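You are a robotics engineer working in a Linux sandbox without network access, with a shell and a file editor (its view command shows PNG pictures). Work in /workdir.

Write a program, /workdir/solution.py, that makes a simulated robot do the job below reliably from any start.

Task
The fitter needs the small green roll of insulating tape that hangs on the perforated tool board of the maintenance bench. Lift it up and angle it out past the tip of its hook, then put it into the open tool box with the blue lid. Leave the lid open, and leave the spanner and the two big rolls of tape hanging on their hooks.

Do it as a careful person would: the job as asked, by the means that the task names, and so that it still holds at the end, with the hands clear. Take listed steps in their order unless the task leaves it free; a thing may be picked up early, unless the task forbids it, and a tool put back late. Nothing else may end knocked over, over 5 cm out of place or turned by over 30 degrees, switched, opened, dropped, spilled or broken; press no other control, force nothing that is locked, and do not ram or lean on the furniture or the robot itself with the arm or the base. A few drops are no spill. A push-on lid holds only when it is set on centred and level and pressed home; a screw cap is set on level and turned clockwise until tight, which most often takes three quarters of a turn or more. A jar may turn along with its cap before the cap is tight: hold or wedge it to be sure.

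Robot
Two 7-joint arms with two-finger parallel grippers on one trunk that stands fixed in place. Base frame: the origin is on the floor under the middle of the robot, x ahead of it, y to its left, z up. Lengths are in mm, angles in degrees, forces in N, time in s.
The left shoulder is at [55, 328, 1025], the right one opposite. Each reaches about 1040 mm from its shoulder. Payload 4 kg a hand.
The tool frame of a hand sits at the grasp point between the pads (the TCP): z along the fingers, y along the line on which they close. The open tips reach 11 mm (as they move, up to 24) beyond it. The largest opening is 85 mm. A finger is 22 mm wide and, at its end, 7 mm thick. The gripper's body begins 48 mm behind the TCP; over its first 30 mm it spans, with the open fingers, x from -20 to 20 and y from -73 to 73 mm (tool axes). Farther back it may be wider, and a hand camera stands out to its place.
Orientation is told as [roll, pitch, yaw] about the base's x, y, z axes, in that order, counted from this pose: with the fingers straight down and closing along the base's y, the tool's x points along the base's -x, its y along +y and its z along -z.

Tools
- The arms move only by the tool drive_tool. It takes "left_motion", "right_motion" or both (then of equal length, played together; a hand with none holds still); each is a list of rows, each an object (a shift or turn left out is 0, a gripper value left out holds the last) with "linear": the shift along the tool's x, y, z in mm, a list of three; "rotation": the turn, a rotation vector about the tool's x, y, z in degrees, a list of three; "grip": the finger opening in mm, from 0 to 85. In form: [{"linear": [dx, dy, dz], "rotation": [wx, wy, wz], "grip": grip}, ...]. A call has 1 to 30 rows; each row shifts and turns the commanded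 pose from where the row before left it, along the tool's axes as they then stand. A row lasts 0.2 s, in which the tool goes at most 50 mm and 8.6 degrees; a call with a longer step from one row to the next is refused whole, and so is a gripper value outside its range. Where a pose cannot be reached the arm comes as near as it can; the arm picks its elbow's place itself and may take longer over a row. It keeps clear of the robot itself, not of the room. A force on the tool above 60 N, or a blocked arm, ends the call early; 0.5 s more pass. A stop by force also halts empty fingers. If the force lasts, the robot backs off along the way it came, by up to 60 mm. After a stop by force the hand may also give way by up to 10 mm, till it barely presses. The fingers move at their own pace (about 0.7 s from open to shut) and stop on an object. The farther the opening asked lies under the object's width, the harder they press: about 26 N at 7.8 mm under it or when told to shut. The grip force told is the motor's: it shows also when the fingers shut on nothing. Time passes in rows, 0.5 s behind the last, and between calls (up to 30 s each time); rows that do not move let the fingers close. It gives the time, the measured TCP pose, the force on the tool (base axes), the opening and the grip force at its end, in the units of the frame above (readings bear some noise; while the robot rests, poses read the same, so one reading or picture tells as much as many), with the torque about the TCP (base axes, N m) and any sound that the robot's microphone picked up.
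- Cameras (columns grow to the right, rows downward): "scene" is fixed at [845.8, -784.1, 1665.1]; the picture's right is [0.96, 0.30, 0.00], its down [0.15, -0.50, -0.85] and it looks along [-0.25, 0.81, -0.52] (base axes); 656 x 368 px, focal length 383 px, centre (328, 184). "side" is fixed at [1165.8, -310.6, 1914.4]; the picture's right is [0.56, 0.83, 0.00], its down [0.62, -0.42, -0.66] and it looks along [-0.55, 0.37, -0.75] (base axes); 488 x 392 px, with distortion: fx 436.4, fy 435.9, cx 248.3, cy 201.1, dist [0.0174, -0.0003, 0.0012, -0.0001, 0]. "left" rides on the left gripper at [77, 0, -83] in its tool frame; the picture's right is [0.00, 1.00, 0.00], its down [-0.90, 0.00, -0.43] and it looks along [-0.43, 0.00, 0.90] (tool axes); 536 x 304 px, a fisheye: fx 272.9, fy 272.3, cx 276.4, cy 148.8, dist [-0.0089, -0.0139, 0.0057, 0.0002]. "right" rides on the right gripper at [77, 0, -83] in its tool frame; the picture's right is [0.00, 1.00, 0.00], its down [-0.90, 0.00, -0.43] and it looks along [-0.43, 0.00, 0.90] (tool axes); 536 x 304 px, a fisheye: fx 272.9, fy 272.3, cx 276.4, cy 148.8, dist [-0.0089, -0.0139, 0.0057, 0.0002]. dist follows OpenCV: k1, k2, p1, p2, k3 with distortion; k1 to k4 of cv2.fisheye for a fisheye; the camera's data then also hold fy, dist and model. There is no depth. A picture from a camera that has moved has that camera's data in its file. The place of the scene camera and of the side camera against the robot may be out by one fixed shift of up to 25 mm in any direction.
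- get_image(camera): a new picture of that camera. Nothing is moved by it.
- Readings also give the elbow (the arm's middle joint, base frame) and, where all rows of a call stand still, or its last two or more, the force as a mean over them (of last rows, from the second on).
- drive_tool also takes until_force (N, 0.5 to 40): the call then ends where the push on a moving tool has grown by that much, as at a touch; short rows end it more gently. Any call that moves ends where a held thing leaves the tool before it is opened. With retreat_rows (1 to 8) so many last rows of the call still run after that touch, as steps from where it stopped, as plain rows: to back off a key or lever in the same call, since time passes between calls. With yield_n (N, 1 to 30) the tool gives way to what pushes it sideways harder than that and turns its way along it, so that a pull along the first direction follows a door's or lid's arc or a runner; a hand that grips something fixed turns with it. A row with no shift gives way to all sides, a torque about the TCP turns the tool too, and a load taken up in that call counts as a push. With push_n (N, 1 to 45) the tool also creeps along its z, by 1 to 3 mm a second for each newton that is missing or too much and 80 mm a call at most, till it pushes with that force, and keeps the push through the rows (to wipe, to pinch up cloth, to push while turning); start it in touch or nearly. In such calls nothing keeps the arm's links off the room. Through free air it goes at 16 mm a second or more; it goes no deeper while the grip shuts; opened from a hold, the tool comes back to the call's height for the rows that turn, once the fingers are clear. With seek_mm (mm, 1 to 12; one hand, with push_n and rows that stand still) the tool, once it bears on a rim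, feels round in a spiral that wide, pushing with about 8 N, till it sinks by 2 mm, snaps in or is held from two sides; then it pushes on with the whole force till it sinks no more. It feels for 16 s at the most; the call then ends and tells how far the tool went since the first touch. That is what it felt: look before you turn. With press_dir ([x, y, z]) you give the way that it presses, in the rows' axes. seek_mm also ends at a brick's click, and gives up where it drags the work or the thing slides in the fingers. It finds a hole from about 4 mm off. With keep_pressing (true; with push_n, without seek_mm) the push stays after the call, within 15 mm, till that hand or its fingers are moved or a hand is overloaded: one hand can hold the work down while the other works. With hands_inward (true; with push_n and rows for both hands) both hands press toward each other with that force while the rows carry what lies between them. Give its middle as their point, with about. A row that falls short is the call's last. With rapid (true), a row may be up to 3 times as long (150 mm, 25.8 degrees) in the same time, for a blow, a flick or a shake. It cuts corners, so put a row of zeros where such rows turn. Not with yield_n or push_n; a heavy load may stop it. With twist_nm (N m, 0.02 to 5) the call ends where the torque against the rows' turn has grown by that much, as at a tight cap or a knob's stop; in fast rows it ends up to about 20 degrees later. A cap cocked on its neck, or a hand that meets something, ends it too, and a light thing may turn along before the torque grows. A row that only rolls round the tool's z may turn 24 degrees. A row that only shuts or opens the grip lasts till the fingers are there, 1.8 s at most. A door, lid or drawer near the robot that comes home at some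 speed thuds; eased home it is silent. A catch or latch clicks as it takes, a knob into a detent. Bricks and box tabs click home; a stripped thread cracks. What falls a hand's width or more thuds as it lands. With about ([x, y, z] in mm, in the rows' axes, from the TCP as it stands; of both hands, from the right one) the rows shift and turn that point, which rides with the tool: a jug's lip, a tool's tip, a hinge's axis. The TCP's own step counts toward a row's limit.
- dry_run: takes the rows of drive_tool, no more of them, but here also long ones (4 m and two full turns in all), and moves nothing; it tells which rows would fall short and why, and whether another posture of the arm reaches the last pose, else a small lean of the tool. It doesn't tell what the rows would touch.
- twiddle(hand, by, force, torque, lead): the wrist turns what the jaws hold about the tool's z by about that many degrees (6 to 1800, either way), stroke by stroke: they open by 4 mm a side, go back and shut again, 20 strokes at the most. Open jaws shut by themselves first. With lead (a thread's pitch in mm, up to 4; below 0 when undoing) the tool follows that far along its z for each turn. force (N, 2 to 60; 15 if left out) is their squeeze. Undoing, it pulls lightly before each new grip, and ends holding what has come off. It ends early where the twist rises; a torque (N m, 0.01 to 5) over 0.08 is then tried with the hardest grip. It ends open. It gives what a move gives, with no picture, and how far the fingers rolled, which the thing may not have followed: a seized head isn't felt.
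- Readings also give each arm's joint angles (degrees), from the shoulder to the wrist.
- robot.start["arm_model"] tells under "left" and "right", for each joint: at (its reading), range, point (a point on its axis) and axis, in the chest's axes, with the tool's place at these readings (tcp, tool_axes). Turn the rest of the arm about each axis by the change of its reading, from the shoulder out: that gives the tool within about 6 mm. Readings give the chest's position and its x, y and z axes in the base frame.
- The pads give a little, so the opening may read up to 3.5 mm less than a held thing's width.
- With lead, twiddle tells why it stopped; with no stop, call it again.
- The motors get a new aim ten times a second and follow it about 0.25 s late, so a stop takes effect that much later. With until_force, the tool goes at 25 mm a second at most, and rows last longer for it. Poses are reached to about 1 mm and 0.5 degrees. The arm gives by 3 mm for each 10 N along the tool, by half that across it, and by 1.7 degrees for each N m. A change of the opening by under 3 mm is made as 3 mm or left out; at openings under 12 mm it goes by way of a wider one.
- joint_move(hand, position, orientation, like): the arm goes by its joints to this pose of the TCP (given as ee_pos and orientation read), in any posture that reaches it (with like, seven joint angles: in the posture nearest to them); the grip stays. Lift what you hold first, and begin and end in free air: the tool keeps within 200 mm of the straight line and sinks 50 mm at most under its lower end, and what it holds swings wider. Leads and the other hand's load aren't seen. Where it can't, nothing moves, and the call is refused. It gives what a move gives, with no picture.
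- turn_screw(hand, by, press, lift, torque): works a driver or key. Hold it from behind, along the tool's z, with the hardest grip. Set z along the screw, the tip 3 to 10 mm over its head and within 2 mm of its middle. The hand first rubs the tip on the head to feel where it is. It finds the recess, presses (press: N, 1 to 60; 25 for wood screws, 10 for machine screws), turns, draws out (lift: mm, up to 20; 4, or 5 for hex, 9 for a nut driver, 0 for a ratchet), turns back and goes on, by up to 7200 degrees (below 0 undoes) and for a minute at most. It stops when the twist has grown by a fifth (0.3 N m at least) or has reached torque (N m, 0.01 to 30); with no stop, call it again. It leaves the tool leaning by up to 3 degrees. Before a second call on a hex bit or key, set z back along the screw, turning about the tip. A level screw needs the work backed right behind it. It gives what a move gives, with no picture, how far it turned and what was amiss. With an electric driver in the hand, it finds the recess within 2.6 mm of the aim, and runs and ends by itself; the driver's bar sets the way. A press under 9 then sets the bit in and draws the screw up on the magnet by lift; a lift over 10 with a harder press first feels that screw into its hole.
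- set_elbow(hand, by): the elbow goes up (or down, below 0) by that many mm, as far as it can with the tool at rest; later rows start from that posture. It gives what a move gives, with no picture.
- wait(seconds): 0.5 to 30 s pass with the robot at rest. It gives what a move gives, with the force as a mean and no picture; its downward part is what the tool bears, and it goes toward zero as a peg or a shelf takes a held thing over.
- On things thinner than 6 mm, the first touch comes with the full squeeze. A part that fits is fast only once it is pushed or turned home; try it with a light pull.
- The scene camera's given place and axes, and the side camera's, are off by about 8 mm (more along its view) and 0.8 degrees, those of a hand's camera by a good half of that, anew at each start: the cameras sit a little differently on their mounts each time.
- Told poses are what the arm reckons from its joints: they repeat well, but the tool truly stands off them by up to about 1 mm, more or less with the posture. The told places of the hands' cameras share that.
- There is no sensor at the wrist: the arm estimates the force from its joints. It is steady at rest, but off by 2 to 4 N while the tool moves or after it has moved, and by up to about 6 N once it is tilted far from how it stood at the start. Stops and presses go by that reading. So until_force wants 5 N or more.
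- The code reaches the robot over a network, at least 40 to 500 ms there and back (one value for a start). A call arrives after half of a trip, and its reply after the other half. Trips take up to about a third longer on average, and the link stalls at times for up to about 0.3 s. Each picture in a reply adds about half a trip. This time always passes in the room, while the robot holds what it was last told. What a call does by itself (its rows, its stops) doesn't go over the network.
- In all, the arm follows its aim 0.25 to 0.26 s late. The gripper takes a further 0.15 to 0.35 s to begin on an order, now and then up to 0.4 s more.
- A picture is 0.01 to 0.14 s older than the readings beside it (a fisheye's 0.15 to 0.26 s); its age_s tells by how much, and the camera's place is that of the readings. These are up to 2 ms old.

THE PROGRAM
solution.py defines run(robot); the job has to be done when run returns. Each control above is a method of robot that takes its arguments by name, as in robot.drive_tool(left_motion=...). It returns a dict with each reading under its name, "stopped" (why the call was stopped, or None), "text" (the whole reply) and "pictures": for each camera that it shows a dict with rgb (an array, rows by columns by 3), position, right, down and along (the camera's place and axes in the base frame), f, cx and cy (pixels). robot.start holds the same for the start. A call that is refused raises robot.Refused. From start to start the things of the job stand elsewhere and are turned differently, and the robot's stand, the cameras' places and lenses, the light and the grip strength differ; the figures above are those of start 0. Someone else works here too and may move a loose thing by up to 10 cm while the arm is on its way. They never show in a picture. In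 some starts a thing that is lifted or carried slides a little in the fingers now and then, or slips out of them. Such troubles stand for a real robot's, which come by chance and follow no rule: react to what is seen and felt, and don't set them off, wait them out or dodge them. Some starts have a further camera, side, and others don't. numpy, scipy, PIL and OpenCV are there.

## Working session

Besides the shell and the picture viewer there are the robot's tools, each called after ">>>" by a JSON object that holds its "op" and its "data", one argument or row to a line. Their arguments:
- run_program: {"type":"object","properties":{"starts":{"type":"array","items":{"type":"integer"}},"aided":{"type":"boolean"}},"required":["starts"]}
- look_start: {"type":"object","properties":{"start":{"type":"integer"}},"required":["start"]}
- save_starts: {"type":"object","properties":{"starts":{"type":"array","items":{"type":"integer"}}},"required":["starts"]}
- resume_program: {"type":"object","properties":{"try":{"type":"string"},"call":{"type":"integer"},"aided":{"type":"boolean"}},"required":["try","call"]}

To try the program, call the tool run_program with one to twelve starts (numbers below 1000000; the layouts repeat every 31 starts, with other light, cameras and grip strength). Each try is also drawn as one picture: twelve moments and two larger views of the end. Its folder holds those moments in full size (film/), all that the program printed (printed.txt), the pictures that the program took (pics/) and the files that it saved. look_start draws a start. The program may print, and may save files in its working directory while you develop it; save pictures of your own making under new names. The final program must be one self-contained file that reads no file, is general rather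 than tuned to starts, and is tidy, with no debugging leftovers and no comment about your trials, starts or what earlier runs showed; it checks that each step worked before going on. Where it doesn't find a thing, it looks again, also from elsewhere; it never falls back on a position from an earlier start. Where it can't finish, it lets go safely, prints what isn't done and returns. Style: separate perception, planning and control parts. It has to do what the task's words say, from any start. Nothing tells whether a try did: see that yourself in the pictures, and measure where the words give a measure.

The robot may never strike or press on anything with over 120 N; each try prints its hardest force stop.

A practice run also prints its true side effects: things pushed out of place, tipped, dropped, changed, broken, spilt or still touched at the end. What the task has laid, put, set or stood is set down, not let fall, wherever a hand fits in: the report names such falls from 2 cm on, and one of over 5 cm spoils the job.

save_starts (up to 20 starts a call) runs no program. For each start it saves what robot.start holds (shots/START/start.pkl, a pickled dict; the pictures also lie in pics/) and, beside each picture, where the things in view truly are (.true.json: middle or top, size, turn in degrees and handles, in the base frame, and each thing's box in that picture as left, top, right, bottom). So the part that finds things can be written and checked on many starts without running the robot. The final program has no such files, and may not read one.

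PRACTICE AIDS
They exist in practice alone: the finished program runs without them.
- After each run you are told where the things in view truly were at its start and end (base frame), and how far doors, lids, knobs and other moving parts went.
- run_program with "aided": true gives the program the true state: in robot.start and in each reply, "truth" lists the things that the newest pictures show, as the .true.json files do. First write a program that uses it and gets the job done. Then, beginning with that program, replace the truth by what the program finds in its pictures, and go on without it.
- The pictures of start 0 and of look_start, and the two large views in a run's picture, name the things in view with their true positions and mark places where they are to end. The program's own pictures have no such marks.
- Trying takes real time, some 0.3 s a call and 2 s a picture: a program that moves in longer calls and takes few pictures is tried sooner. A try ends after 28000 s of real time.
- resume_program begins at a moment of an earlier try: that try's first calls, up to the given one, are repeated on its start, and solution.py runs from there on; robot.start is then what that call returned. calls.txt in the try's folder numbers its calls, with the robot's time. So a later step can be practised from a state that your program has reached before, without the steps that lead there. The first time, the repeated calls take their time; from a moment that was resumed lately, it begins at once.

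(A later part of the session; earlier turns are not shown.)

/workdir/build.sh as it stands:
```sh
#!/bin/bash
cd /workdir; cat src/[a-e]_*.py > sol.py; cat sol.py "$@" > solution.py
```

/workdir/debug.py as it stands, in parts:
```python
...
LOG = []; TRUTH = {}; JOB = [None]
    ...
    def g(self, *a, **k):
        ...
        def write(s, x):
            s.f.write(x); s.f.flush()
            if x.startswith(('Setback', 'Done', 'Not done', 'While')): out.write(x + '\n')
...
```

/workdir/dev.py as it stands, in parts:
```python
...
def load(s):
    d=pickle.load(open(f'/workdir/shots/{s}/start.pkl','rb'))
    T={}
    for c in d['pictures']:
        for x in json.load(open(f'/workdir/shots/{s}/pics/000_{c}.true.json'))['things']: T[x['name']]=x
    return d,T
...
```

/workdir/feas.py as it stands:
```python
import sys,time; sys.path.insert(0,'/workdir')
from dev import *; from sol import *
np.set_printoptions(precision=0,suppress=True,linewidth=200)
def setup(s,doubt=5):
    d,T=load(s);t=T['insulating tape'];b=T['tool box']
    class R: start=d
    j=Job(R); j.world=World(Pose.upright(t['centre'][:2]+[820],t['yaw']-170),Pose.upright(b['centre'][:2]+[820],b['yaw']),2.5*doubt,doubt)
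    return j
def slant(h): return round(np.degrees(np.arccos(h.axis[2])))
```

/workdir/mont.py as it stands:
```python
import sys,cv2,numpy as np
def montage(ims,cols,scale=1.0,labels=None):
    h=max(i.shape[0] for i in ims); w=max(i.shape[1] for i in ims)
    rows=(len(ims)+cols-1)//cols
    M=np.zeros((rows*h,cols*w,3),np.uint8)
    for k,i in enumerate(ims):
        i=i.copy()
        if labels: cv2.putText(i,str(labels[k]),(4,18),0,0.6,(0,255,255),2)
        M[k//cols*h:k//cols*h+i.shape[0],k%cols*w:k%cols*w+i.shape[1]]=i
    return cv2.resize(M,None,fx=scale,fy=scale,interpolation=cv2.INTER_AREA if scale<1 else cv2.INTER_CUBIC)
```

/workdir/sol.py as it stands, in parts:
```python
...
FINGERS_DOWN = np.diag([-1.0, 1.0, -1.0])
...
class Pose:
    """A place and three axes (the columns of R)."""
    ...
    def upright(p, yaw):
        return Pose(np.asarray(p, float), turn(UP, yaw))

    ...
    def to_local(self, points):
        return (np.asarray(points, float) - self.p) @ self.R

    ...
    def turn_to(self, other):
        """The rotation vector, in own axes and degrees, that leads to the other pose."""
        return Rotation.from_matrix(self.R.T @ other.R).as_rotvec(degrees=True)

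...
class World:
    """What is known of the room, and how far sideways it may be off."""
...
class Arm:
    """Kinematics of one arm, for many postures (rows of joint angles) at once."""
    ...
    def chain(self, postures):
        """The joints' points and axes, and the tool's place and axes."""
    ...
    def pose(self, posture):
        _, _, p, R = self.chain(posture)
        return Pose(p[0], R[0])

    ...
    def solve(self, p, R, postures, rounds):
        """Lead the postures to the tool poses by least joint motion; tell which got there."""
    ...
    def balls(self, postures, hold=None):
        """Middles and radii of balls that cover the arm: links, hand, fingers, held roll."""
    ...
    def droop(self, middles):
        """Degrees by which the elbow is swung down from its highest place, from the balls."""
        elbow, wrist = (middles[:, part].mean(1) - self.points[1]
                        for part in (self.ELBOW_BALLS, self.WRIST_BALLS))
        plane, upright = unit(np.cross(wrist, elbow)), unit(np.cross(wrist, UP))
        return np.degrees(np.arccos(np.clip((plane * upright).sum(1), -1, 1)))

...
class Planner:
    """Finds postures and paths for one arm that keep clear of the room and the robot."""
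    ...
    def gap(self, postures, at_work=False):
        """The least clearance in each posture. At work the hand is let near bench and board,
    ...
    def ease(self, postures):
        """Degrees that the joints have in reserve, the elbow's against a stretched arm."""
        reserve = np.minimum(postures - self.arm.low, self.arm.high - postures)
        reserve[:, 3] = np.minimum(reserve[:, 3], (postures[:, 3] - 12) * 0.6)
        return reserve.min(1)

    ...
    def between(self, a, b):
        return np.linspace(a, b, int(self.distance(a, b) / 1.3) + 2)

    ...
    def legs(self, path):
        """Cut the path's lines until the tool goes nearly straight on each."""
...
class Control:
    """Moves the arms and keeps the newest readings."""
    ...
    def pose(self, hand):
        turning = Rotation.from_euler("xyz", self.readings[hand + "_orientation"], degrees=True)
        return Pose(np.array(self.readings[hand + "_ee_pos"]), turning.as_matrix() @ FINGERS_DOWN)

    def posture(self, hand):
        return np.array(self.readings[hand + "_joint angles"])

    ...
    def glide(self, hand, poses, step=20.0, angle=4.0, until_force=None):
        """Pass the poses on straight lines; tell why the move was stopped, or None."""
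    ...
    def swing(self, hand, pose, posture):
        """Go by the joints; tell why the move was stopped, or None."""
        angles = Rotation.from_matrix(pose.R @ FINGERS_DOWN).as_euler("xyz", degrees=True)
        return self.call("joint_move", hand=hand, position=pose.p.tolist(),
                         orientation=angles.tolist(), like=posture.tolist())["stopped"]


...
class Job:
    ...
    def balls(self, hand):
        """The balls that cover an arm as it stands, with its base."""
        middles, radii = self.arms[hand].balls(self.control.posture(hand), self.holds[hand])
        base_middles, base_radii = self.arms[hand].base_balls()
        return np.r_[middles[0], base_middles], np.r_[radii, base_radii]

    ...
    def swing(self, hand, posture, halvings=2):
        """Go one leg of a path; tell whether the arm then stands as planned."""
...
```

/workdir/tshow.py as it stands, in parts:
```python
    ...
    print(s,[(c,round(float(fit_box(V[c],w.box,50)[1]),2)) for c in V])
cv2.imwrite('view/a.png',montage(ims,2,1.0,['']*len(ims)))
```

```bash
cd /workdir && grep -n -B4 -A8 "dq 120.8" runs/010_start38/full.txt | cut -c1-170; for f in 009_start22 010_start46 016_start23 016_start57; do echo $f; grep -B2 -A3 REFUSED runs/$f/full.txt | cut -c1-170; done; ls runs/016_start27; python3 - <<'EOF'
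from dev import *
d,T=load(27); print(d['arm_model']['right']['range'])
EOF
```

```text
10-   35.3 joint r [ 264.3  -98.6 1162.5] q [ -97.    4. -120.   93.  -23.   91.   51.] F [1.1 1.3 0.1] o 85.2  dq 8.1 gap 158  
11-   38.2 joint r [ 321.8   24.2 1209.6] q [-113.   -8. -120.   98.  -63.   89.   49.] F [-1.1  4.   0.1] o 85.2  dq 5.1 gap 105  
12-   41.0 joint r [ 495.1   30.6 1277.9] q [-126.  -19. -118.  102. -103.   87.   44.] F [0.2 2.7 0.1] o 85.2  dq 5.4 gap 65  
13-   42.1 joint r [ 521.9   35.5 1273.6] q [-127.  -22. -118.  101. -107.   86.   42.] F [0.7 2.4 1.8] o 85.2  dq 4.3 gap 66  
14:   48.3 joint r [ 714.7   84.9 1207.4] q [ -11.   49.  -53.   87. -128.   31.   89.] F [1.6 3.7 0.2] o 85.2  dq 120.8 gap 82  
15-   50.7 joint r [ 687.3 -129.7 1439.6] q [ -39.   30.  -61.   92. -132.   44.   75.] F [-0.9  5.8 -0.9] o 85.2  dq 4.1 gap 138  
16-   52.9 joint r [ 586.4 -208.4 1557.5] q [ -68.   13.  -75.   98. -137.   54.   67.] F [0.5 2.2 1.8] o 85.2  dq 2.6 gap 172  
17-   55.1 joint r [ 561.8 -196.1 1551.4] q [ -98.   -3.  -88.  102. -141.   64.   57.] F [-1.8  3.7  1.2] o 85.2  dq 1.0 gap 137  
18-   57.2 joint r [ 636.3 -225.7 1440.2] q [-128.  -20. -102.  107. -145.   75.   47.] F [-2.   4.3  1.5] o 85.2  dq 0.7 gap 76  
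19-   59.5 joint r [ 714.5   86.1 1207.5] q [-133.  -48. -123.   87. -144.   78.   33.] F [ 1.3  2.2 -0.5] o 85.2  dq 3.8 gap 120  
20-box_has_moved False
21-hanging_roll err [-0.8  0.1 -0.6] yaw 0.9 shifts {'right': array([-4.4,  4.9,  8. ])}
22-   64.0 drive r [ 746.   145.6 1212.8] q [-133.  -52. -126.   75. -146.   68.   29.] F [-1.7  3.   2.5] o 85.2  gap 88  
009_start22
inspect_hold c [-5.6  0.4 10.9] ax [-6.4  0.4  7.7] true [-5.4 -0.2 11.6]
   67.8 joint r [ 864.9   26.9 1197.8] q [-154.  -59. -110.   35. -118.   69.   29.] F [-1.5 -0.4  1.9] o 59.9  dq 2.2 gap 66  
   REFUSED joint_move was refused: it found no way there; nothing moved
   70.1 joint r [ 878.6  -42.3 1131.5] q [-161.  -63. -106.   30. -114.   76.   46.] F [-0.3 -0.7  1.2] o 48.1  dq 3.5 gap 52 stopped (right hand): the held thing left th
Setback: the roll has slipped out of the fingers.
box_has_moved False
010_start46
   32.6 joint r [ 681.3  149.1 1229.7] q [-125.  -45. -111.   72. -116.   68.   -2.] F [0.1 0.2 4.1] o 85.2  dq 0.7 gap 79  
   34.2 joint r [ 696.8  162.1 1230. ] q [-124.  -48. -112.   75. -128.   66.    6.] F [-0.2 -0.3  4.7] o 85.2  dq 1.3 gap 73  
   REFUSED joint_move was refused: it found no way there; nothing moved
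   36.1 joint r [ 720.9  165.  1222.7] q [-123.  -52. -113.   78. -144.   63.   18.] F [-1.3 -0.4  3.5] o 85.2  dq 1.0 gap 73  
   37.8 joint r [ 746.5  147.9 1204.1] q [-121.  -57. -114.   82. -160.   60.   29.] F [-1.6 -0.9  5.3] o 85.2  dq 2.7 gap 92  
box_has_moved False
016_start23
box_has_moved False
inspect_hold c [-4.9  0.4 10.7] ax [-7.6 -0.2  6.5] true [-4.8  0.4 10.6]
   REFUSED joint_move was refused: it found no way there; nothing moved
   59.4 joint l [ 775.5   -2.8 1144. ] q [ 59.  56.  58.  39.   2.  61. -19.] F [-0.1  3.9  0. ] o 59.9  dq 2.6 gap 101  
   61.7 joint l [ 675.8 -206.  1022.8] q [ 59.  64.  49.  21. -19.  73. -44.] F [-0.2 -0.9 -1.6] o 59.9  dq 3.1 gap 45  
box_has_moved False
016_start57
   37.6 joint r [ 719.7 -234.8 1177.9] q [-122.  -43.  -88.   80.  -63.   52.  -28.] F [-1.6  0.1 -2.5] o 85.2  dq 0.4 gap 71  
   40.8 joint r [ 748.9   29.6 1153.3] q [-121.  -51.  -99.   80. -112.   57.   -2.] F [ 0.9  1.8 -4.2] o 85.2  dq 0.4 gap 74  
   REFUSED joint_move was refused: it found no way there; nothing moved
   42.8 joint r [ 745.6  112.4 1175.9] q [-121.  -54. -105.   81. -135.   59.   12.] F [-1.2  2.  -4.9] o 85.2  dq 0.5 gap 80  
   45.0 joint r [ 745.8  147.3 1204.7] q [-120.  -60. -108.   81. -161.   62.   24.] F [-2.3  3.5 -4.6] o 85.2  dq 2.6 gap 78  
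box_has_moved False
calls.txt
film
film.png
full.txt
log.pkl
pics
printed.txt
solution.py
[[-175.0, 175.0], [-126.0, 126.0], [-175.0, 175.0], [2.0, 145.0], [-175.0, 175.0], [-117.0, 117.0], [-175.0, 175.0]]
```

```bash
cd /workdir && cat > exp3.py <<'EOF'

np.set_printoptions(precision=1,suppress=True,linewidth=200)
def run(robot):
    import pickle
    d=pickle.load(open('/workdir/shots/27/start.pkl','rb')) if 'arm_model' not in robot.start else robot.start
    arm=Arm(d,'right'); c=Control(robot); A=c.posture('right'); print(A)
    B0=np.array([-135.5,-47,-129,86,-143,73,36.]); goal=arm.pose([-134,-47,-129,86,-143,73,36.])
    rng=np.random.default_rng(0)
    def go(q,tag):
        t=c.readings['clock']; a=c.posture('right')
        try: s=c.swing('right',arm.pose(q),q)
        except Refusal as e: print(tag,'REFUSED',q,'droop %.0f'%arm.droop(arm.balls(q)[0])[0]); return False
        r=c.posture('right'); print(tag,q,'->',r,'droop %.0f %.0f'%tuple(arm.droop(arm.balls([q,r])[0])),'%.1fs'%(c.readings['clock']-t),s or '')
        return np.abs(r-q).max()<30
    for k in range(14):
        B=arm.solve(goal.p,goal.R[None],[B0+rng.normal(size=7)*(0 if k<2 else 6)],20)[0][0]
        go(B,'B'); go(A,'A')
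EOF
./build.sh exp3.py
```

```text
(no output)
```

>>> {"op": "resume_program", "data": {
  "try": "016_start27",
  "call": 30,
  "aided": true
}}

```text
start 27: the program ran to its end; ended at 113 s after 28 calls; force stops 0; side effects: none; picture: runs/017_start27/film.png
truly, at the start (base frame, mm): insulating tape middle [782.0, 220.0, 1220.0], turned 170.0 degrees; tool box middle [714.0, -170.0, 881.0], turned -178.0 degrees; tool box lid middle [719.0, -345.0, 1037.0], turned to 105.0 degrees (shut 0.0, open 105.0); spanner middle [781.0, 240.0, 1330.0], turned -104.0 degrees
truly, at the end (base frame, mm): insulating tape middle [782.0, 231.0, 1219.0], turned 90.0 degrees; tool box middle [714.0, -170.0, 881.0], turned -178.0 degrees; spanner middle [781.0, 244.0, 1330.0], turned 153.0 degrees; tool box lid middle [719.0, -345.0, 1037.0], turned to 105.0 degrees (shut 0.0, open 105.0); sealed sensor carton middle [550.0, 155.0, 1615.0], turned 1.0 degrees
truly, parts that move: tool box lid turns from 0 (shut) to 105 (open) degrees: 105 at the start, 105 to 105 on the way, 105 at the end
 1.9s 
B [-135.8  -45.5 -133.    86.1 -141.5   71.5   38.2] -> [-133.7  -47.1 -128.6   85.9 -142.8   72.8   35.4] droop 34 37 1.9s 
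A [-133.1  -29.5 -128.8  110.9 -133.5   74.1   35.2] -> [-129.7  -31.9 -122.9  110.7 -134.4   76.8   32.3] droop 26 30 2.0s 
B [-136.5  -45.1 -134.5   86.1 -141.    71.    39. ] -> [-134.7  -46.6 -130.1   85.7 -142.3   72.7   36.2] droop 33 36 1.9s 
A [-133.1  -29.5 -128.8  110.9 -133.5   74.1   35.2] -> [-129.6  -31.7 -123.   110.9 -134.5   76.5   32.5] droop 26 30 1.9s 
B [-134.5  -46.5 -130.2   86.  -142.5   72.6   36.7] -> [-132.7  -48.3 -125.6   85.7 -144.    74.3   33.9] droop 36 40 1.9s 
A [-133.1  -29.5 -128.8  110.9 -133.5   74.1   35.2] -> [-130.   -31.6 -123.6  111.1 -134.7   76.6   32.9] droop 26 30 2.0s 
B [-136.5  -45.1 -134.4   86.1 -141.    71.    39. ] -> [-134.3  -46.8 -129.6   86.  -142.8   72.9   36.4] droop 33 37 1.9s 
A [-133.1  -29.5 -128.8  110.9 -133.5   74.1   35.2] -> [-129.4  -32.  -122.6  111.  -134.8   76.9   32.6] droop 26 30 1.9s 
B [-137.8  -44.3 -137.    86.2 -140.2   70.    40.4] -> [-135.5  -45.8 -132.    85.9 -141.5   71.7   37.3] droop 31 35 2.0s 
A [-133.1  -29.5 -128.8  110.9 -133.5   74.1   35.2] -> [-130.3  -31.3 -123.9  110.7 -134.    76.3   32.7] droop 26 29 1.9s 
B [-133.7  -47.2 -128.4   86.  -143.2   73.2   35.6] -> [-132.3  -48.4 -125.1   85.9 -144.2   74.2   33.5] droop 38 40 2.1s 
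A [-133.1  -29.5 -128.8  110.9 -133.5   74.1   35.2] -> [-130.   -31.7 -123.5  110.9 -134.7   76.7   32.8] droop 26 30 1.9s 
B [-134.4  -46.7 -129.8   86.  -142.7   72.7   36.5] -> [-132.8  -48.3 -126.    85.9 -144.4   74.2   34.3] droop 36 40 1.9s 
A [-133.1  -29.5 -128.8  110.9 -133.5   74.1   35.2] -> [-129.7  -31.6 -123.4  111.1 -134.8   76.5   32.9] droop 26 30 2.0s 
B [-130.3  -50.8 -120.1   85.8 -146.7   76.3   30.6] -> [-132.2  -48.8 -124.5   85.8 -144.7   74.8   33.4] droop 45 41 1.9s 
A [-133.1  -29.5 -128.8  110.9 -133.5   74.1   35.2] -> [-129.9  -31.5 -123.2  110.8 -134.    76.5   32.4] droop 26 30 1.9s 
B [-133.1  -47.8 -127.    86.  -143.8   73.7   34.9] -> [-132.   -48.8 -124.7   86.1 -145.    74.5   33.5] droop 39 41 1.9s 
A [-133.1  -29.5 -128.8  110.9 -133.5   74.1   35.2] -> [-129.9  -31.5 -123.7  111.2 -134.8   76.5   33.1] droop 26 29 2.0s 
B [-134.  -47. -129.   86. -143.   73.   36.] -> [-132.6  -48.1 -126.1   86.1 -144.3   73.9   34.3] droop 37 40 1.9s 
A [-133.1  -29.5 -128.8  110.9 -133.5   74.1   35.2] -> [-129.9  -31.7 -123.3  110.9 -134.6   76.9   32.8] droop 26 30 1.9s
```

```bash
cd /workdir && cut -c1-170 runs/017_start27/printed.txt | head -8; grep -c REFUSED runs/017_start27/printed.txt
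```

```text
[-133.1  -29.5 -128.8  110.9 -133.5   74.1   35.2]
B [-134.2  -46.9 -129.3   86.  -142.9   72.9   36.2] -> [-133.9  -47.1 -128.7   85.9 -142.9   73.    35.7] droop 37 37 2.0s 
A [-133.1  -29.5 -128.8  110.9 -133.5   74.1   35.2] -> [-129.5  -31.5 -123.1  110.9 -134.4   76.1   32.5] droop 26 30 2.0s 
B [-134.2  -46.9 -129.3   86.  -142.9   72.9   36.2] -> [-132.4  -48.2 -125.6   86.  -144.1   73.8   34.1] droop 37 40 1.9s 
A [-133.1  -29.5 -128.8  110.9 -133.5   74.1   35.2] -> [-129.8  -31.7 -123.3  111.  -134.8   76.7   32.9] droop 26 30 2.0s 
B [-134.9  -46.3 -131.    86.  -142.3   72.3   37.1] -> [-133.1  -47.8 -126.9   86.  -143.7   73.7   34.6] droop 35 39 1.9s 
A [-133.1  -29.5 -128.8  110.9 -133.5   74.1   35.2] -> [-129.9  -31.8 -123.3  111.1 -134.7   76.9   32.8] droop 26 30 1.9s 
B [-132.2  -48.6 -124.9   85.9 -144.6   74.5   33.6] -> [-132.   -48.9 -124.4   86.  -145.    74.8   33.4] droop 41 41 2.0s 
0
```

```bash
cd /workdir && cat > exp3.py <<'EOF'

np.set_printoptions(precision=1,suppress=True,linewidth=200)
def run(robot):
    import pickle
    arm=Arm(robot.start,'right'); left=Arm(robot.start,'left'); c=Control(robot); A=c.posture('right')
    w=World(Pose.upright([782,220,820],0),Pose.upright([714,-170,820],-178),5,5)
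    m,r=left.balls(c.posture('left')); rng=np.random.default_rng(1); P=Planner('right',arm,A,None,w,rng,(m[0],r))
    B0=np.array([-130.5,-47,-120,86,-140,70,30.]); LOG=[]
    def go(q):
        t=c.readings['clock']; a=c.posture('right')
        try: s=c.swing('right',arm.pose(q),q); r=c.posture('right'); out='ok' if np.abs(r-q).max()<30 else 'FLIP'
        except Refusal as e: out='REFUSED'; r=a
        LOG.append((a,q,r,out,c.readings['clock']-t)); pickle.dump(LOG,open('moves.pkl','wb'))
        return out,a,r
    for k in range(220):
        a=c.posture('right')
        while True:
            q=B0+rng.normal(size=7)*[10,12,12,15,20,10,20]
            if P.ease(q[None])[0]>6 and P.gap(P.between(a,q)).min()>30 and len(P.legs([a,q]))==1: break
        out,a,r=go(q)
        if out!='ok':
            print(k,out,a,'like',q,'got',r if out=='FLIP' else '')
            if out=='FLIP': print('  back',go(a)[0])
            else: 
                again=go(q)[0]; print('  again',again)
                if again=='REFUSED': print('  nudged',go(q+rng.normal(size=7)*0.3)[0])
            if np.abs(c.posture('right')-B0).max()>90: print('lost'); break
EOF
./build.sh exp3.py
```

```text
(no output)
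```

>>> {"op": "resume_program", "data": {
  "try": "016_start27",
  "call": 30,
  "aided": true
}}

```text
start 27: the program ran to its end; ended at 641 s after 230 calls; force stops 1, the hardest at 60 N; side effects: none; picture: runs/018_start27/film.png
truly, at the start (base frame, mm): insulating tape middle [782.0, 220.0, 1220.0], turned 170.0 degrees; tool box middle [714.0, -170.0, 881.0], turned -178.0 degrees; tool box lid middle [719.0, -345.0, 1037.0], turned to 105.0 degrees (shut 0.0, open 105.0); spanner middle [781.0, 240.0, 1330.0], turned -104.0 degrees
truly, at the end (base frame, mm): insulating tape middle [782.0, 231.0, 1219.0], turned 90.0 degrees; tool box middle [714.0, -170.0, 881.0], turned -178.0 degrees; spanner middle [781.0, 244.0, 1330.0], turned 153.0 degrees
truly, parts that move: tool box lid turns from 0 (shut) to 105 (open) degrees: 105 at the start, 105 to 105 on the way, 105 at the end; maintenance bench upper drawer slides from 0 (shut) to 416 (open) mm: 0 at the start, 0 to 0 on the way, 0 at the end
23 FLIP [-127.9  -35.  -124.7  107.6 -152.3   61.4   23.3] like [-139.6  -51.6 -122.7   70.3 -158.4   68.1   19.6] got [   3.8   44.   -25.    70.9 -135.    44.6   62.2]
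  back ok
90 FLIP [-113.9  -35.3 -133.   106.5 -154.6   52.6    1.5] like [-140.2  -47.1 -132.4   63.3 -145.3   89.2   16. ] got [ -38.6   -4.6  -72.3   97.5 -149.4   25.3   -2.3]
  back ok
102 REFUSED [-140.1  -52.1 -117.5   47.6 -133.7   84.4   25.7] like [-131.4  -40.4 -110.    93.4 -156.2   67.3   55. ] got 
  again REFUSED
  nudged REFUSED
116 REFUSED [-129.6  -45.3 -124.2   83.6 -128.2   71.5   24.1] like [-132.9  -47.5 -142.3   89.3 -159.4   71.7    1.8] got 
  again REFUSED
  nudged REFUSED
177 REFUSED [-149.1  -32.8 -110.5   63.3 -103.3   64.6   39.5] like [-126.2  -45.7 -112.7   65.4 -140.7   67.5   31.8] got 
  again REFUSED
  nudged REFUSED
184 REFUSED [-126.1  -52.1 -105.7   90.7 -128.    67.4    0. ] like [-125.2  -59.1 -121.3   85.8 -155.6   78.9    1.5] got 
  again REFUSED
  nudged REFUSED
```

```bash
cd /workdir && cat > tmoves.py <<'EOF'
from feas import *
import pickle
np.set_printoptions(precision=2,suppress=True,linewidth=220)
L=pickle.load(open('runs/018_start27/moves.pkl','rb')); j=setup(27); arm=j.arms['right']
def null(q):
    p,a,t,_=arm.chain(q); J=np.concatenate([np.cross(a,t[:,None]-p),250*a],2)[0].T
    u,s,v=np.linalg.svd(J); n=v[-1]; return n*np.sign(n[2]),s[-1]
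rows=[]
for a,q,r,out,t in L:
    if np.abs(a-q).max()>80: continue
    n,s=null(q); pa,pq=arm.pose(a),arm.pose(q); pl=arm.chain(np.linspace(a,q,15))[2]
    q2=arm.solve(pq.p,pq.R[None],[a],30)[0][0]
    rows.append((out!='ok',np.linalg.norm(pa.p-pq.p),np.linalg.norm(pa.turn_to(pq)),np.abs(a-q).max(),s,arm.droop(arm.balls(q)[0])[0],(r-q)@n,(a-q)@n,(q2-q)@n,min(pl[0,2],pl[-1,2])-pl[:,2].min(),pq.p[2]-pa.p[2],*q,t))
R=np.array(rows,float); names='dist ang dq sv droop resid startnull solvenull sag dz q1 q2 q3 q4 q5 q6 q7 t'.split()
ok=R[:,0]==0
for k,nm in enumerate(names,1): print('%10s'%nm,np.percentile(R[ok,k],[2,25,50,75,98]),'|',np.unique(R[~ok,k].round(1)) if 0 else R[~ok,k][[0,1,2,5,8,11]])
print(np.corrcoef(R[ok,1:].T)[5].round(2))
EOF
OMP_NUM_THREADS=1 python3 tmoves.py
```

```text
      dist [ 77.75 155.12 221.01 277.71 455.11] | [169.62 217.97 312.61  36.3  373.4  170.63]
       ang [13.7  26.11 36.44 48.58 81.23] | [26.33 63.35 53.66 55.42 45.92 32.93]
        dq [14.29 24.33 30.92 36.93 56.82] | [37.27 43.15 45.85 31.16 37.42 27.58]
        sv [ 77.24  92.53 102.6  111.98 125.6 ] | [115.42 105.15 110.1  117.89 100.02 126.64]
     droop [20.79 35.48 42.73 48.6  63.49] | [45.18 37.01 44.2  27.9  50.19 48.23]
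     resid [-8.27  1.1   3.22  4.92  8.35] | [ 49.02  56.35  12.8   -2.93 -24.65  -2.69]
 startnull [-34.67 -10.43   3.57  16.2   37.41] | [ -8.36   5.46  12.8   -2.93 -24.65  -2.69]
 solvenull [-31.35 -10.2    2.55  15.35  41.2 ] | [ -6.62   5.28   2.8   -4.66 -21.78  -4.11]
       sag [0.   0.   0.   0.   0.17] | [0. 0. 0. 0. 0. 0.]
        dz [-363.03 -120.34  -16.44  147.96  332.  ] | [111.23 216.2   28.92  26.58  -6.89  23.8 ]
        q1 [-148.32 -136.55 -132.01 -126.31 -116.74] | [-139.58 -140.17 -131.41 -132.94 -126.25 -125.24]
        q2 [-63.7  -50.4  -44.54 -38.12 -23.17] | [-51.61 -47.08 -40.4  -47.47 -45.7  -59.09]
        q3 [-143.43 -123.89 -118.21 -110.61  -95.64] | [-122.68 -132.38 -110.03 -142.26 -112.7  -121.27]
        q4 [ 62.79  77.9   87.12  95.51 111.32] | [70.33 63.35 93.45 89.32 65.39 85.79]
        q5 [-164.04 -149.34 -138.52 -127.61 -100.5 ] | [-158.4  -145.29 -156.17 -159.36 -140.72 -155.58]
        q6 [49.98 63.03 70.07 77.48 89.26] | [68.13 89.24 67.32 71.67 67.46 78.87]
        q7 [-5.33 15.8  26.74 42.55 62.88] | [19.58 15.95 54.96  1.76 31.75  1.51]
         t [1.7  2.3  2.6  2.95 4.  ] | [6.7 4.4 0.  0.  0.  0. ]
[ 0.05 -0.01  0.12 -0.27 -0.57  1.    0.53  0.55  0.01 -0.01 -0.08  0.29 -0.52  0.2   0.07 -0.26  0.17  0.02]
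```

```bash
cd /workdir && python3 - <<'EOF'
import pickle,numpy as np
L=pickle.load(open('runs/018_start27/moves.pkl','rb'))
C=[];seen=set()
for a,q,r,out,t in L:
    if out=='REFUSED' and tuple(a) not in seen: seen.add(tuple(a)); C.append((a.round(2).tolist(),q.round(2).tolist()))
open('exp3.py','w').write('''
np.set_printoptions(precision=1,suppress=True,linewidth=200)
CASES=%r
def run(robot):
    arm=Arm(robot.start,'right'); c=Control(robot)
    def null(q):
        p,a,t,_=arm.chain(q); J=np.concatenate([np.cross(a,t[:,None]-p),250*a],2)[0].T
        n=np.linalg.svd(J)[2][-1]; return n*np.sign(n[2])
    def go(q,like=None):
        t=c.readings['clock']
        try: s=c.swing('right',arm.pose(q),q if like is None else like); r=c.posture('right'); return ('ok%%+.0f'%%((r-q)@null(q)) if np.abs(r-q).max()<40 else 'FLIP')
        except Refusal as e: return 'REF'
    def home(a):
        for k in range(3):
            n=int(np.abs(c.posture('right')-a).max()/15)+1
            for m in np.linspace(c.posture('right'),a,n+1)[1:]: go(m)
            if np.abs(c.posture('right')-a).max()<1.5: break
        return '(%%+.0f)'%%((c.posture('right')-a)@null(a))
    for a,q in CASES:
        a,q=np.array(a),np.array(q); print('case',a,q); out=[]
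        for s in (1.2,1,0.85,0.7,0.5):
            out.append('s%%.2f%%s:%%s'%%(s,home(q+s*(a-q)),go(q)))
        print(' ',out); out=[]
        for d in (-20,-8,8,20):
            out.append('d%%d%%s:%%s'%%(d,home(a),go(q,q+d*null(q))))
        print(' ',out); home(a)
        at=c.pose('right'); g=arm.pose(q)
        r=robot.dry_run(right_motion=[{'linear':at.to_local(g.p).tolist(),'rotation':at.turn_to(g).tolist()}]); print('  dry',r['text'][:200].replace('\\n',' '))
        c.glide('right',[g],step=25,angle=5); print('  glide',c.posture('right'),(c.posture('right')-q)@null(q))
'''%C)
EOF
./build.sh exp3.py
```

```text
(no output)
```

>>> {"op": "resume_program", "data": {
  "try": "016_start27",
  "call": 30,
  "aided": true
}}

```text
start 27: the program ran to its end; ended at 417 s after 277 calls; force stops 186, the hardest at 109 N; side effects: carton was pushed out of place; picture: runs/019_start27/film.png
truly, at the start (base frame, mm): insulating tape middle [782.0, 220.0, 1220.0], turned 170.0 degrees; tool box middle [714.0, -170.0, 881.0], turned -178.0 degrees; tool box lid middle [719.0, -345.0, 1037.0], turned to 105.0 degrees (shut 0.0, open 105.0); spanner middle [781.0, 240.0, 1330.0], turned -104.0 degrees
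truly, at the end (base frame, mm): insulating tape middle [782.0, 231.0, 1219.0], turned 90.0 degrees; tool box middle [714.0, -170.0, 881.0], turned -178.0 degrees; spanner middle [781.0, 244.0, 1330.0], turned 153.0 degrees
truly, parts that move: tool box lid turns from 0 (shut) to 105 (open) degrees: 105 at the start, 105 to 105 on the way, 105 at the end
case [-140.1  -52.1 -117.5   47.6 -133.7   84.4   25.7] [-131.4  -40.4 -110.    93.5 -156.2   67.3   55. ]
  ['s1.20(-0):REF', 's1.00(-1):REF', 's0.85(+1):FLIP', 's0.70(+11):FLIP', 's0.50(+13):FLIP']
  ['d-20(+9):REF', 'd-8(-5):FLIP', 'd8(+8):FLIP', 'd20(+12):FLIP']
  dry every row is in reach
  glide [-162.9  -43.7 -115.5   10.9 -154.7   77.    20. ] 11.062238518825144
case [-129.6  -45.3 -124.2   83.6 -128.2   71.5   24.1] [-132.9  -47.5 -142.3   89.3 -159.4   71.7    1.8]
  ['s1.20(+9):FLIP', 's1.00(+9):FLIP', 's0.85(+10):FLIP', 's0.70(+8):FLIP', 's0.50(+11):FLIP']
  ['d-20(+9):FLIP', 'd-8(+11):FLIP', 'd8(+8):FLIP', 'd20(+8):FLIP']
  dry every row is in reach
  glide [-150.5  -40.2 -114.3   28.2 -144.3   61.     0.2] 9.169311284862772
case [-149.1  -32.8 -110.5   63.3 -103.3   64.6   39.5] [-126.2  -45.7 -112.7   65.4 -140.7   67.5   31.8]
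  ['s1.20(+3):REF', 's1.00(-1):REF', 's0.85(-0):REF', 's0.70(-1):REF', 's0.50(-0):ok-10']
  ['d-20(+3):REF', 'd-8(+3):REF', 'd8(+3):REF', 'd20(+3):REF']
  dry every row is in reach
  glide [-131.2  -40.6 -128.1   65.6 -133.1   62.3   38.9] -20.517386318018097
case [-126.1  -52.1 -105.7   90.7 -128.    67.4    0. ] [-125.2  -59.1 -121.3   85.8 -155.6   78.9    1.5]
  ['s1.20(+1):REF', 's1.00(+0):REF', 's0.85(+1):REF', 's0.70(+1):REF', 's0.50(+0):ok+2']
  ['d-20(+2):REF', 'd-8(+2):REF', 'd8(+2):REF', 'd20(+2):REF']
  dry every row is in reach
  glide [-125.7  -58.2 -122.6   85.8 -154.7   78.1    2.2] -2.069616170515081
```

```bash
cd /workdir && ./build.sh && cat >> tmoves.py <<'EOF'
import matplotlib; matplotlib.use('Agg'); import matplotlib.pyplot as plt
f,ax=plt.subplots(2,3,figsize=(15,8)); ax=ax.ravel()
for a,k in zip(ax,('solvenull','droop','startnull')): a.plot(R[ok,1+names.index(k)],R[ok,6],'.'); a.set_xlabel(k); a.set_ylabel('resid')
ax[3].plot(R[ok,3],R[ok,-1],'.'); ax[3].set_xlabel('dq'); ax[3].set_ylabel('t')
ax[4].plot(R[ok,13],R[ok,15],'.'); ax[4].plot(R[~ok,13],R[~ok,15],'rx'); ax[4].set_xlabel('q3'); ax[4].set_ylabel('q5')
T=np.array([arm.pose(q).p for q in R[:,11:18]]); ax[5].plot(T[ok,0],T[ok,1],'.'); ax[5].plot(T[~ok,0],T[~ok,1],'rx')
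plt.savefig('view/a.png',dpi=80)
for a,q,r,out,t in L:
    if out!='ok': 
        pa,pq=arm.pose(a),arm.pose(q); e=lambda p:Rotation.from_matrix(p.R@FINGERS_DOWN).as_euler('xyz',degrees=True)
        print(out,pa.p.round(),e(pa).round(),'->',pq.p.round(),e(pq).round())
EOF
OMP_NUM_THREADS=1 python3 tmoves.py | tail -15
```

```text
     droop [20.79 35.48 42.73 48.6  63.49] | [45.18 37.01 44.2  27.9  50.19 48.23]
     resid [-8.27  1.1   3.22  4.92  8.35] | [ 49.02  56.35  12.8   -2.93 -24.65  -2.69]
 startnull [-34.67 -10.43   3.57  16.2   37.41] | [ -8.36   5.46  12.8   -2.93 -24.65  -2.69]
 solvenull [-31.35 -10.2    2.55  15.35  41.2 ] | [ -6.62   5.28   2.8   -4.66 -21.78  -4.11]
       sag [0.   0.   0.   0.   0.17] | [0. 0. 0. 0. 0. 0.]
        dz [-363.03 -120.34  -16.44  147.96  332.  ] | [111.23 216.2   28.92  26.58  -6.89  23.8 ]
        q1 [-148.32 -136.55 -132.01 -126.31 -116.74] | [-139.58 -140.17 -131.41 -132.94 -126.25 -125.24]
        q2 [-63.7  -50.4  -44.54 -38.12 -23.17] | [-51.61 -47.08 -40.4  -47.47 -45.7  -59.09]
        q3 [-143.43 -123.89 -118.21 -110.61  -95.64] | [-122.68 -132.38 -110.03 -142.26 -112.7  -121.27]
        q4 [ 62.79  77.9   87.12  95.51 111.32] | [70.33 63.35 93.45 89.32 65.39 85.79]
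        q5 [-164.04 -149.34 -138.52 -127.61 -100.5 ] | [-158.4  -145.29 -156.17 -159.36 -140.72 -155.58]
        q6 [49.98 63.03 70.07 77.48 89.26] | [68.13 89.24 67.32 71.67 67.46 78.87]
        q7 [-5.33 15.8  26.74 42.55 62.88] | [19.58 15.95 54.96  1.76 31.75  1.51]
         t [1.7  2.3  2.6  2.95 4.  ] | [6.7 4.4 0.  0.  0.  0. ]
[ 0.05 -0.01  0.12 -0.27 -0.57  1.    0.53  0.55  0.01 -0.01 -0.08  0.29 -0.52  0.2   0.07 -0.26  0.17  0.02]Traceback (most recent call last):
  File "/workdir/tmoves.py", line 18, in <module>
    import matplotlib; matplotlib.use('Agg'); import matplotlib.pyplot as plt
    ^^^^^^^^^^^^^^^^^
ModuleNotFoundError: No module named 'matplotlib'
```

View /workdir/view/a.png

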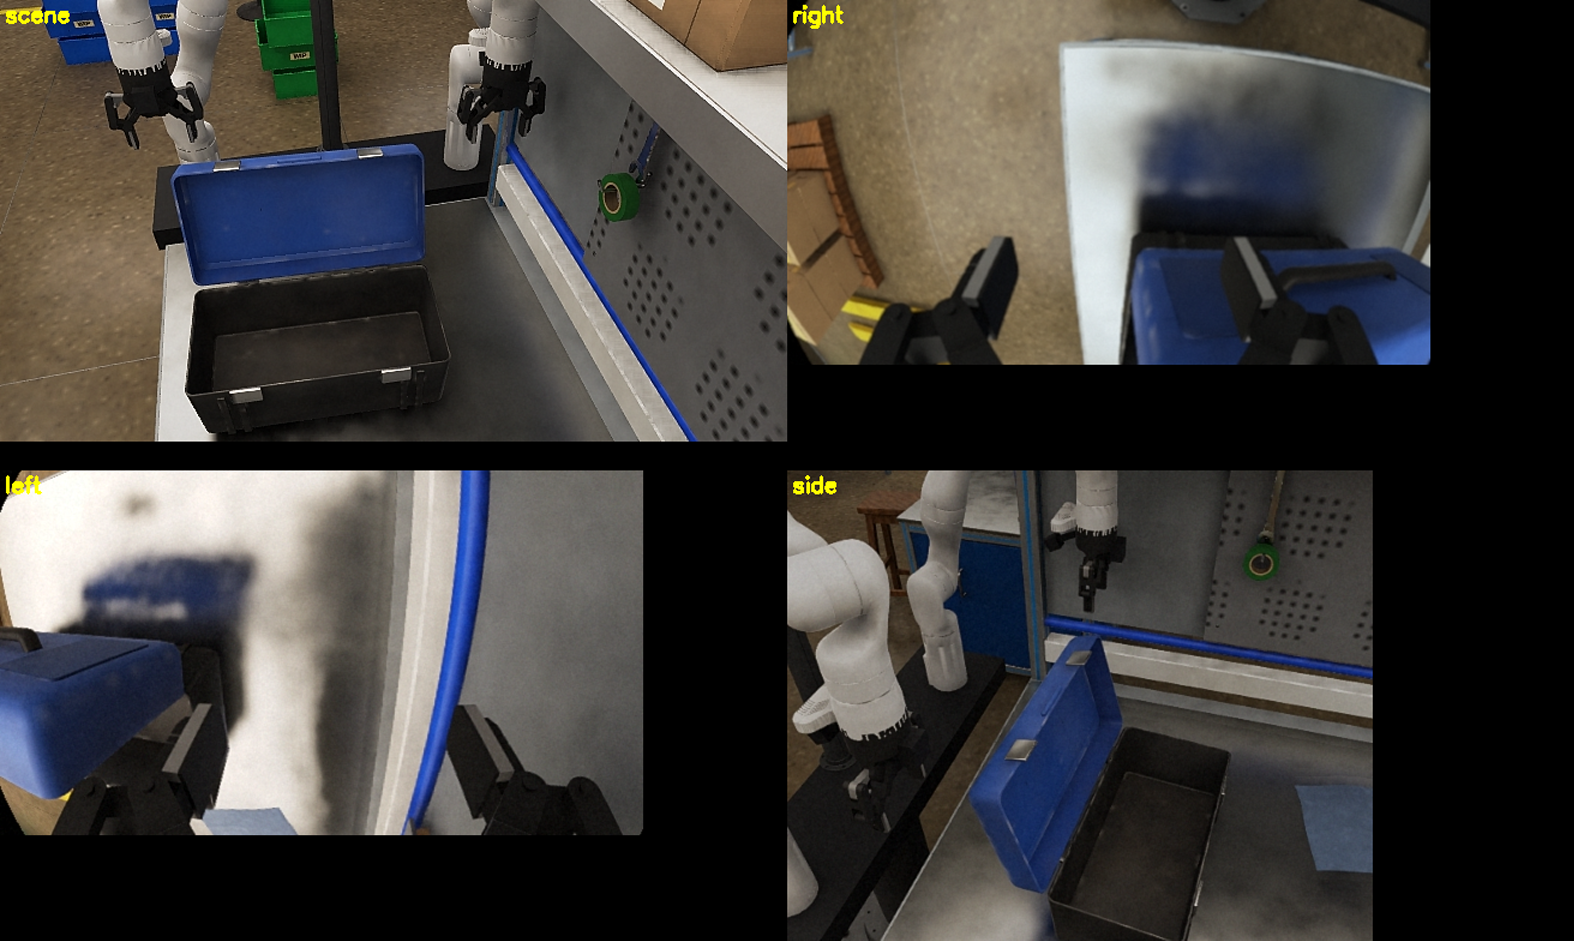

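```bash
cd /workdir && python3 - <<'EOF'
s=open('tmoves.py').read(); s=s[:s.index('import matplotlib')]
s+='''
def plot(x,y,bad,t):
    im=np.full((380,480,3),255,np.uint8); X=(x-x.min())/np.ptp(x)*440+20; Y=360-(y-y.min())/np.ptp(y)*330
    for a,b,c in zip(X,Y,bad): cv2.circle(im,(int(a),int(b)),4 if c else 2,(0,0,255) if c else (90,0,0),-1)
    cv2.putText(im,'%s x %.0f..%.0f y %.0f..%.0f'%(t,x.min(),x.max(),y.min(),y.max()),(5,15),0,0.45,(0,0,0)); cv2.rectangle(im,(0,0),(479,379),(0,0,0)); return im
c=lambda k:R[:,1+names.index(k)]
T=np.array([arm.pose(q).p for q in R[:,11:18]])
P=[plot(c(k)[ok],c('resid')[ok],~ok[ok],'resid/'+k) for k in ('solvenull','droop')]+[plot(c('dq')[ok],c('t')[ok],~ok[ok],'t/dq'),plot(c('q3'),c('q5'),~ok,'q5/q3'),plot(T[:,0],T[:,1],~ok,'y/x'),plot(T[:,1],T[:,2],~ok,'z/y')]
cv2.imwrite('view/a.png',np.vstack([np.hstack(P[:3]),np.hstack(P[3:])]))
for a,q,r,out,t in L:
    if out!='ok': 
        pa,pq=arm.pose(a),arm.pose(q); e=lambda p:Rotation.from_matrix(p.R@FINGERS_DOWN).as_euler('xyz',degrees=True)
        print(out,pa.p.round(),e(pa).round(),'->',pq.p.round(),e(pq).round())
'''
open('tmoves.py','w').write(s)
EOF
OMP_NUM_THREADS=1 python3 tmoves.py | tail -14 | uniq
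```

```text
FLIP [ 706.  -40. 1210.] [-94. -19. 124.] -> [ 798.   49. 1321.] [-109.   -1.  139.]
FLIP [ 606.  147. 1161.] [-87. -46. 134.] -> [ 630.  162. 1377.] [-112.    7.  171.]
REFUSED [ 659.  200. 1318.] [-89.  34. 173.] -> [ 753.  -97. 1347.] [-110.   28.  112.]
REFUSED [ 659.  200. 1318.] [-89.  34. 173.] -> [ 756. -102. 1346.] [-110.   28.  111.]
REFUSED [ 676.  141. 1181.] [-84.   6. 153.] -> [ 700.  143. 1208.] [-112.  -43.  157.]
REFUSED [ 676.  141. 1181.] [-84.   6. 153.] -> [ 695.  148. 1211.] [-113.  -43.  158.]
REFUSED [ 783. -172. 1381.] [-70.  57. 140.] -> [ 676.  186. 1374.] [-101.   30.  149.]
REFUSED [ 783. -172. 1381.] [-70.  57. 140.] -> [ 677.  186. 1371.] [-101.   29.  149.]
REFUSED [ 738.   17. 1115.] [-73.  -7. 131.] -> [ 686.  178. 1138.] [-97. -24. 154.]
REFUSED [ 738.   17. 1115.] [-73.  -7. 131.] -> [ 685.  179. 1136.] [-97. -24. 153.]
```

View /workdir/view/a.png

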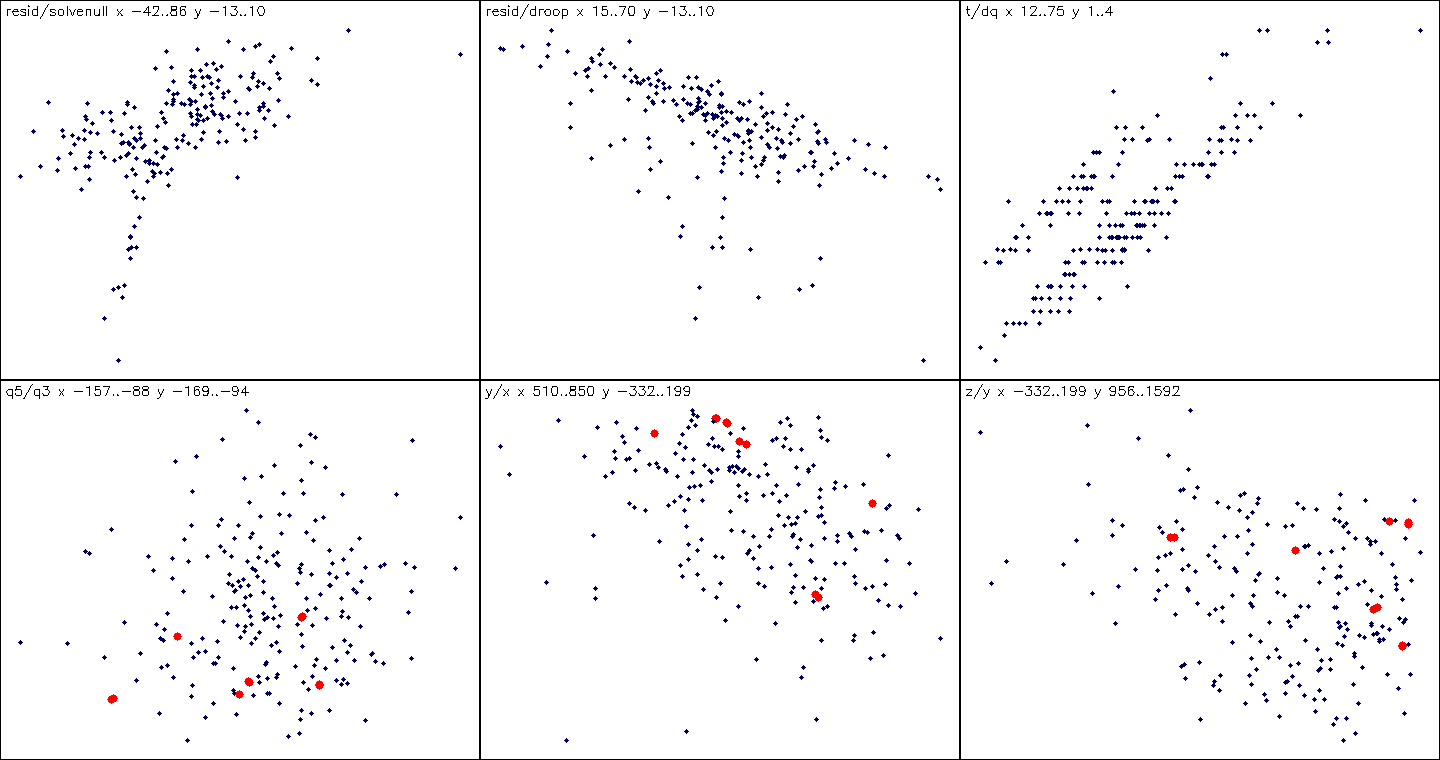

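```bash
cd /workdir && cat > tmoves2.py <<'EOF'
from feas import *
import pickle
np.set_printoptions(precision=2,suppress=True,linewidth=220)
L=[e for e in pickle.load(open('runs/018_start27/moves.pkl','rb')) if np.abs(e[0]-e[1]).max()<80]; j=setup(27); arm=j.arms['right']
L=[e for i,e in enumerate(L) if i==0 or not (e[3]==L[i-1][3]=='REFUSED')]
bad=np.array([e[3]!='ok' for e in L])
def plot(x,y,bad,t):
    im=np.full((380,480,3),255,np.uint8); X=(x-x.min())/np.ptp(x)*440+20; Y=360-(y-y.min())/np.ptp(y)*330
    for a,b,c in zip(X,Y,bad): cv2.circle(im,(int(a),int(b)),4 if c else 2,(0,0,255) if c else (90,0,0),-1)
    cv2.putText(im,'%s x %.0f..%.0f y %.0f..%.0f'%(t,x.min(),x.max(),y.min(),y.max()),(5,15),0,0.45,(0,0,0)); cv2.rectangle(im,(0,0),(479,379),(0,0,0)); return im
A=[arm.pose(e[0]) for e in L]; B=[arm.pose(e[1]) for e in L]
E=lambda P:np.array([Rotation.from_matrix(p.R@FINGERS_DOWN).as_euler('xyz',degrees=True) for p in P])
ea,eb=E(A),E(B); el=lambda P,k:np.degrees(np.arcsin([p.R[2,k] for p in P]))
Q=lambda P:np.array([Rotation.from_matrix(p.R).as_quat(canonical=True) for p in P])
qa,qb=Q(A),Q(B)
F={'roll':(ea[:,0],eb[:,0]),'zel':(el(A,2),el(B,2)),'w':(100*qa[:,3],100*qb[:,3]),'q5':(np.array([e[0][4] for e in L]),np.array([e[1][4] for e in L])),'yaw':(ea[:,2]%360,eb[:,2]%360),'pitch':(ea[:,1],eb[:,1])}
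P=[plot(*v,bad,k+' end/start') for k,v in F.items()]
cv2.imwrite('view/a.png',np.vstack([np.hstack(P[:3]),np.hstack(P[3:])]))
print(np.c_[qa,qb][bad])
EOF
OMP_NUM_THREADS=1 python3 tmoves2.py
```

```text
[[-0.53  0.42 -0.24  0.69 -0.54  0.21 -0.28  0.77]
 [-0.51  0.51  0.02  0.7  -0.56 -0.01 -0.09  0.82]
 [-0.69 -0.16 -0.25  0.66 -0.57  0.15 -0.56  0.58]
 [-0.73  0.13 -0.19  0.64 -0.45  0.4   0.04  0.8 ]
 [-0.77 -0.01 -0.54  0.34 -0.65 -0.03 -0.36  0.67]
 [-0.72  0.36 -0.2   0.56 -0.59  0.3  -0.03  0.74]]
```

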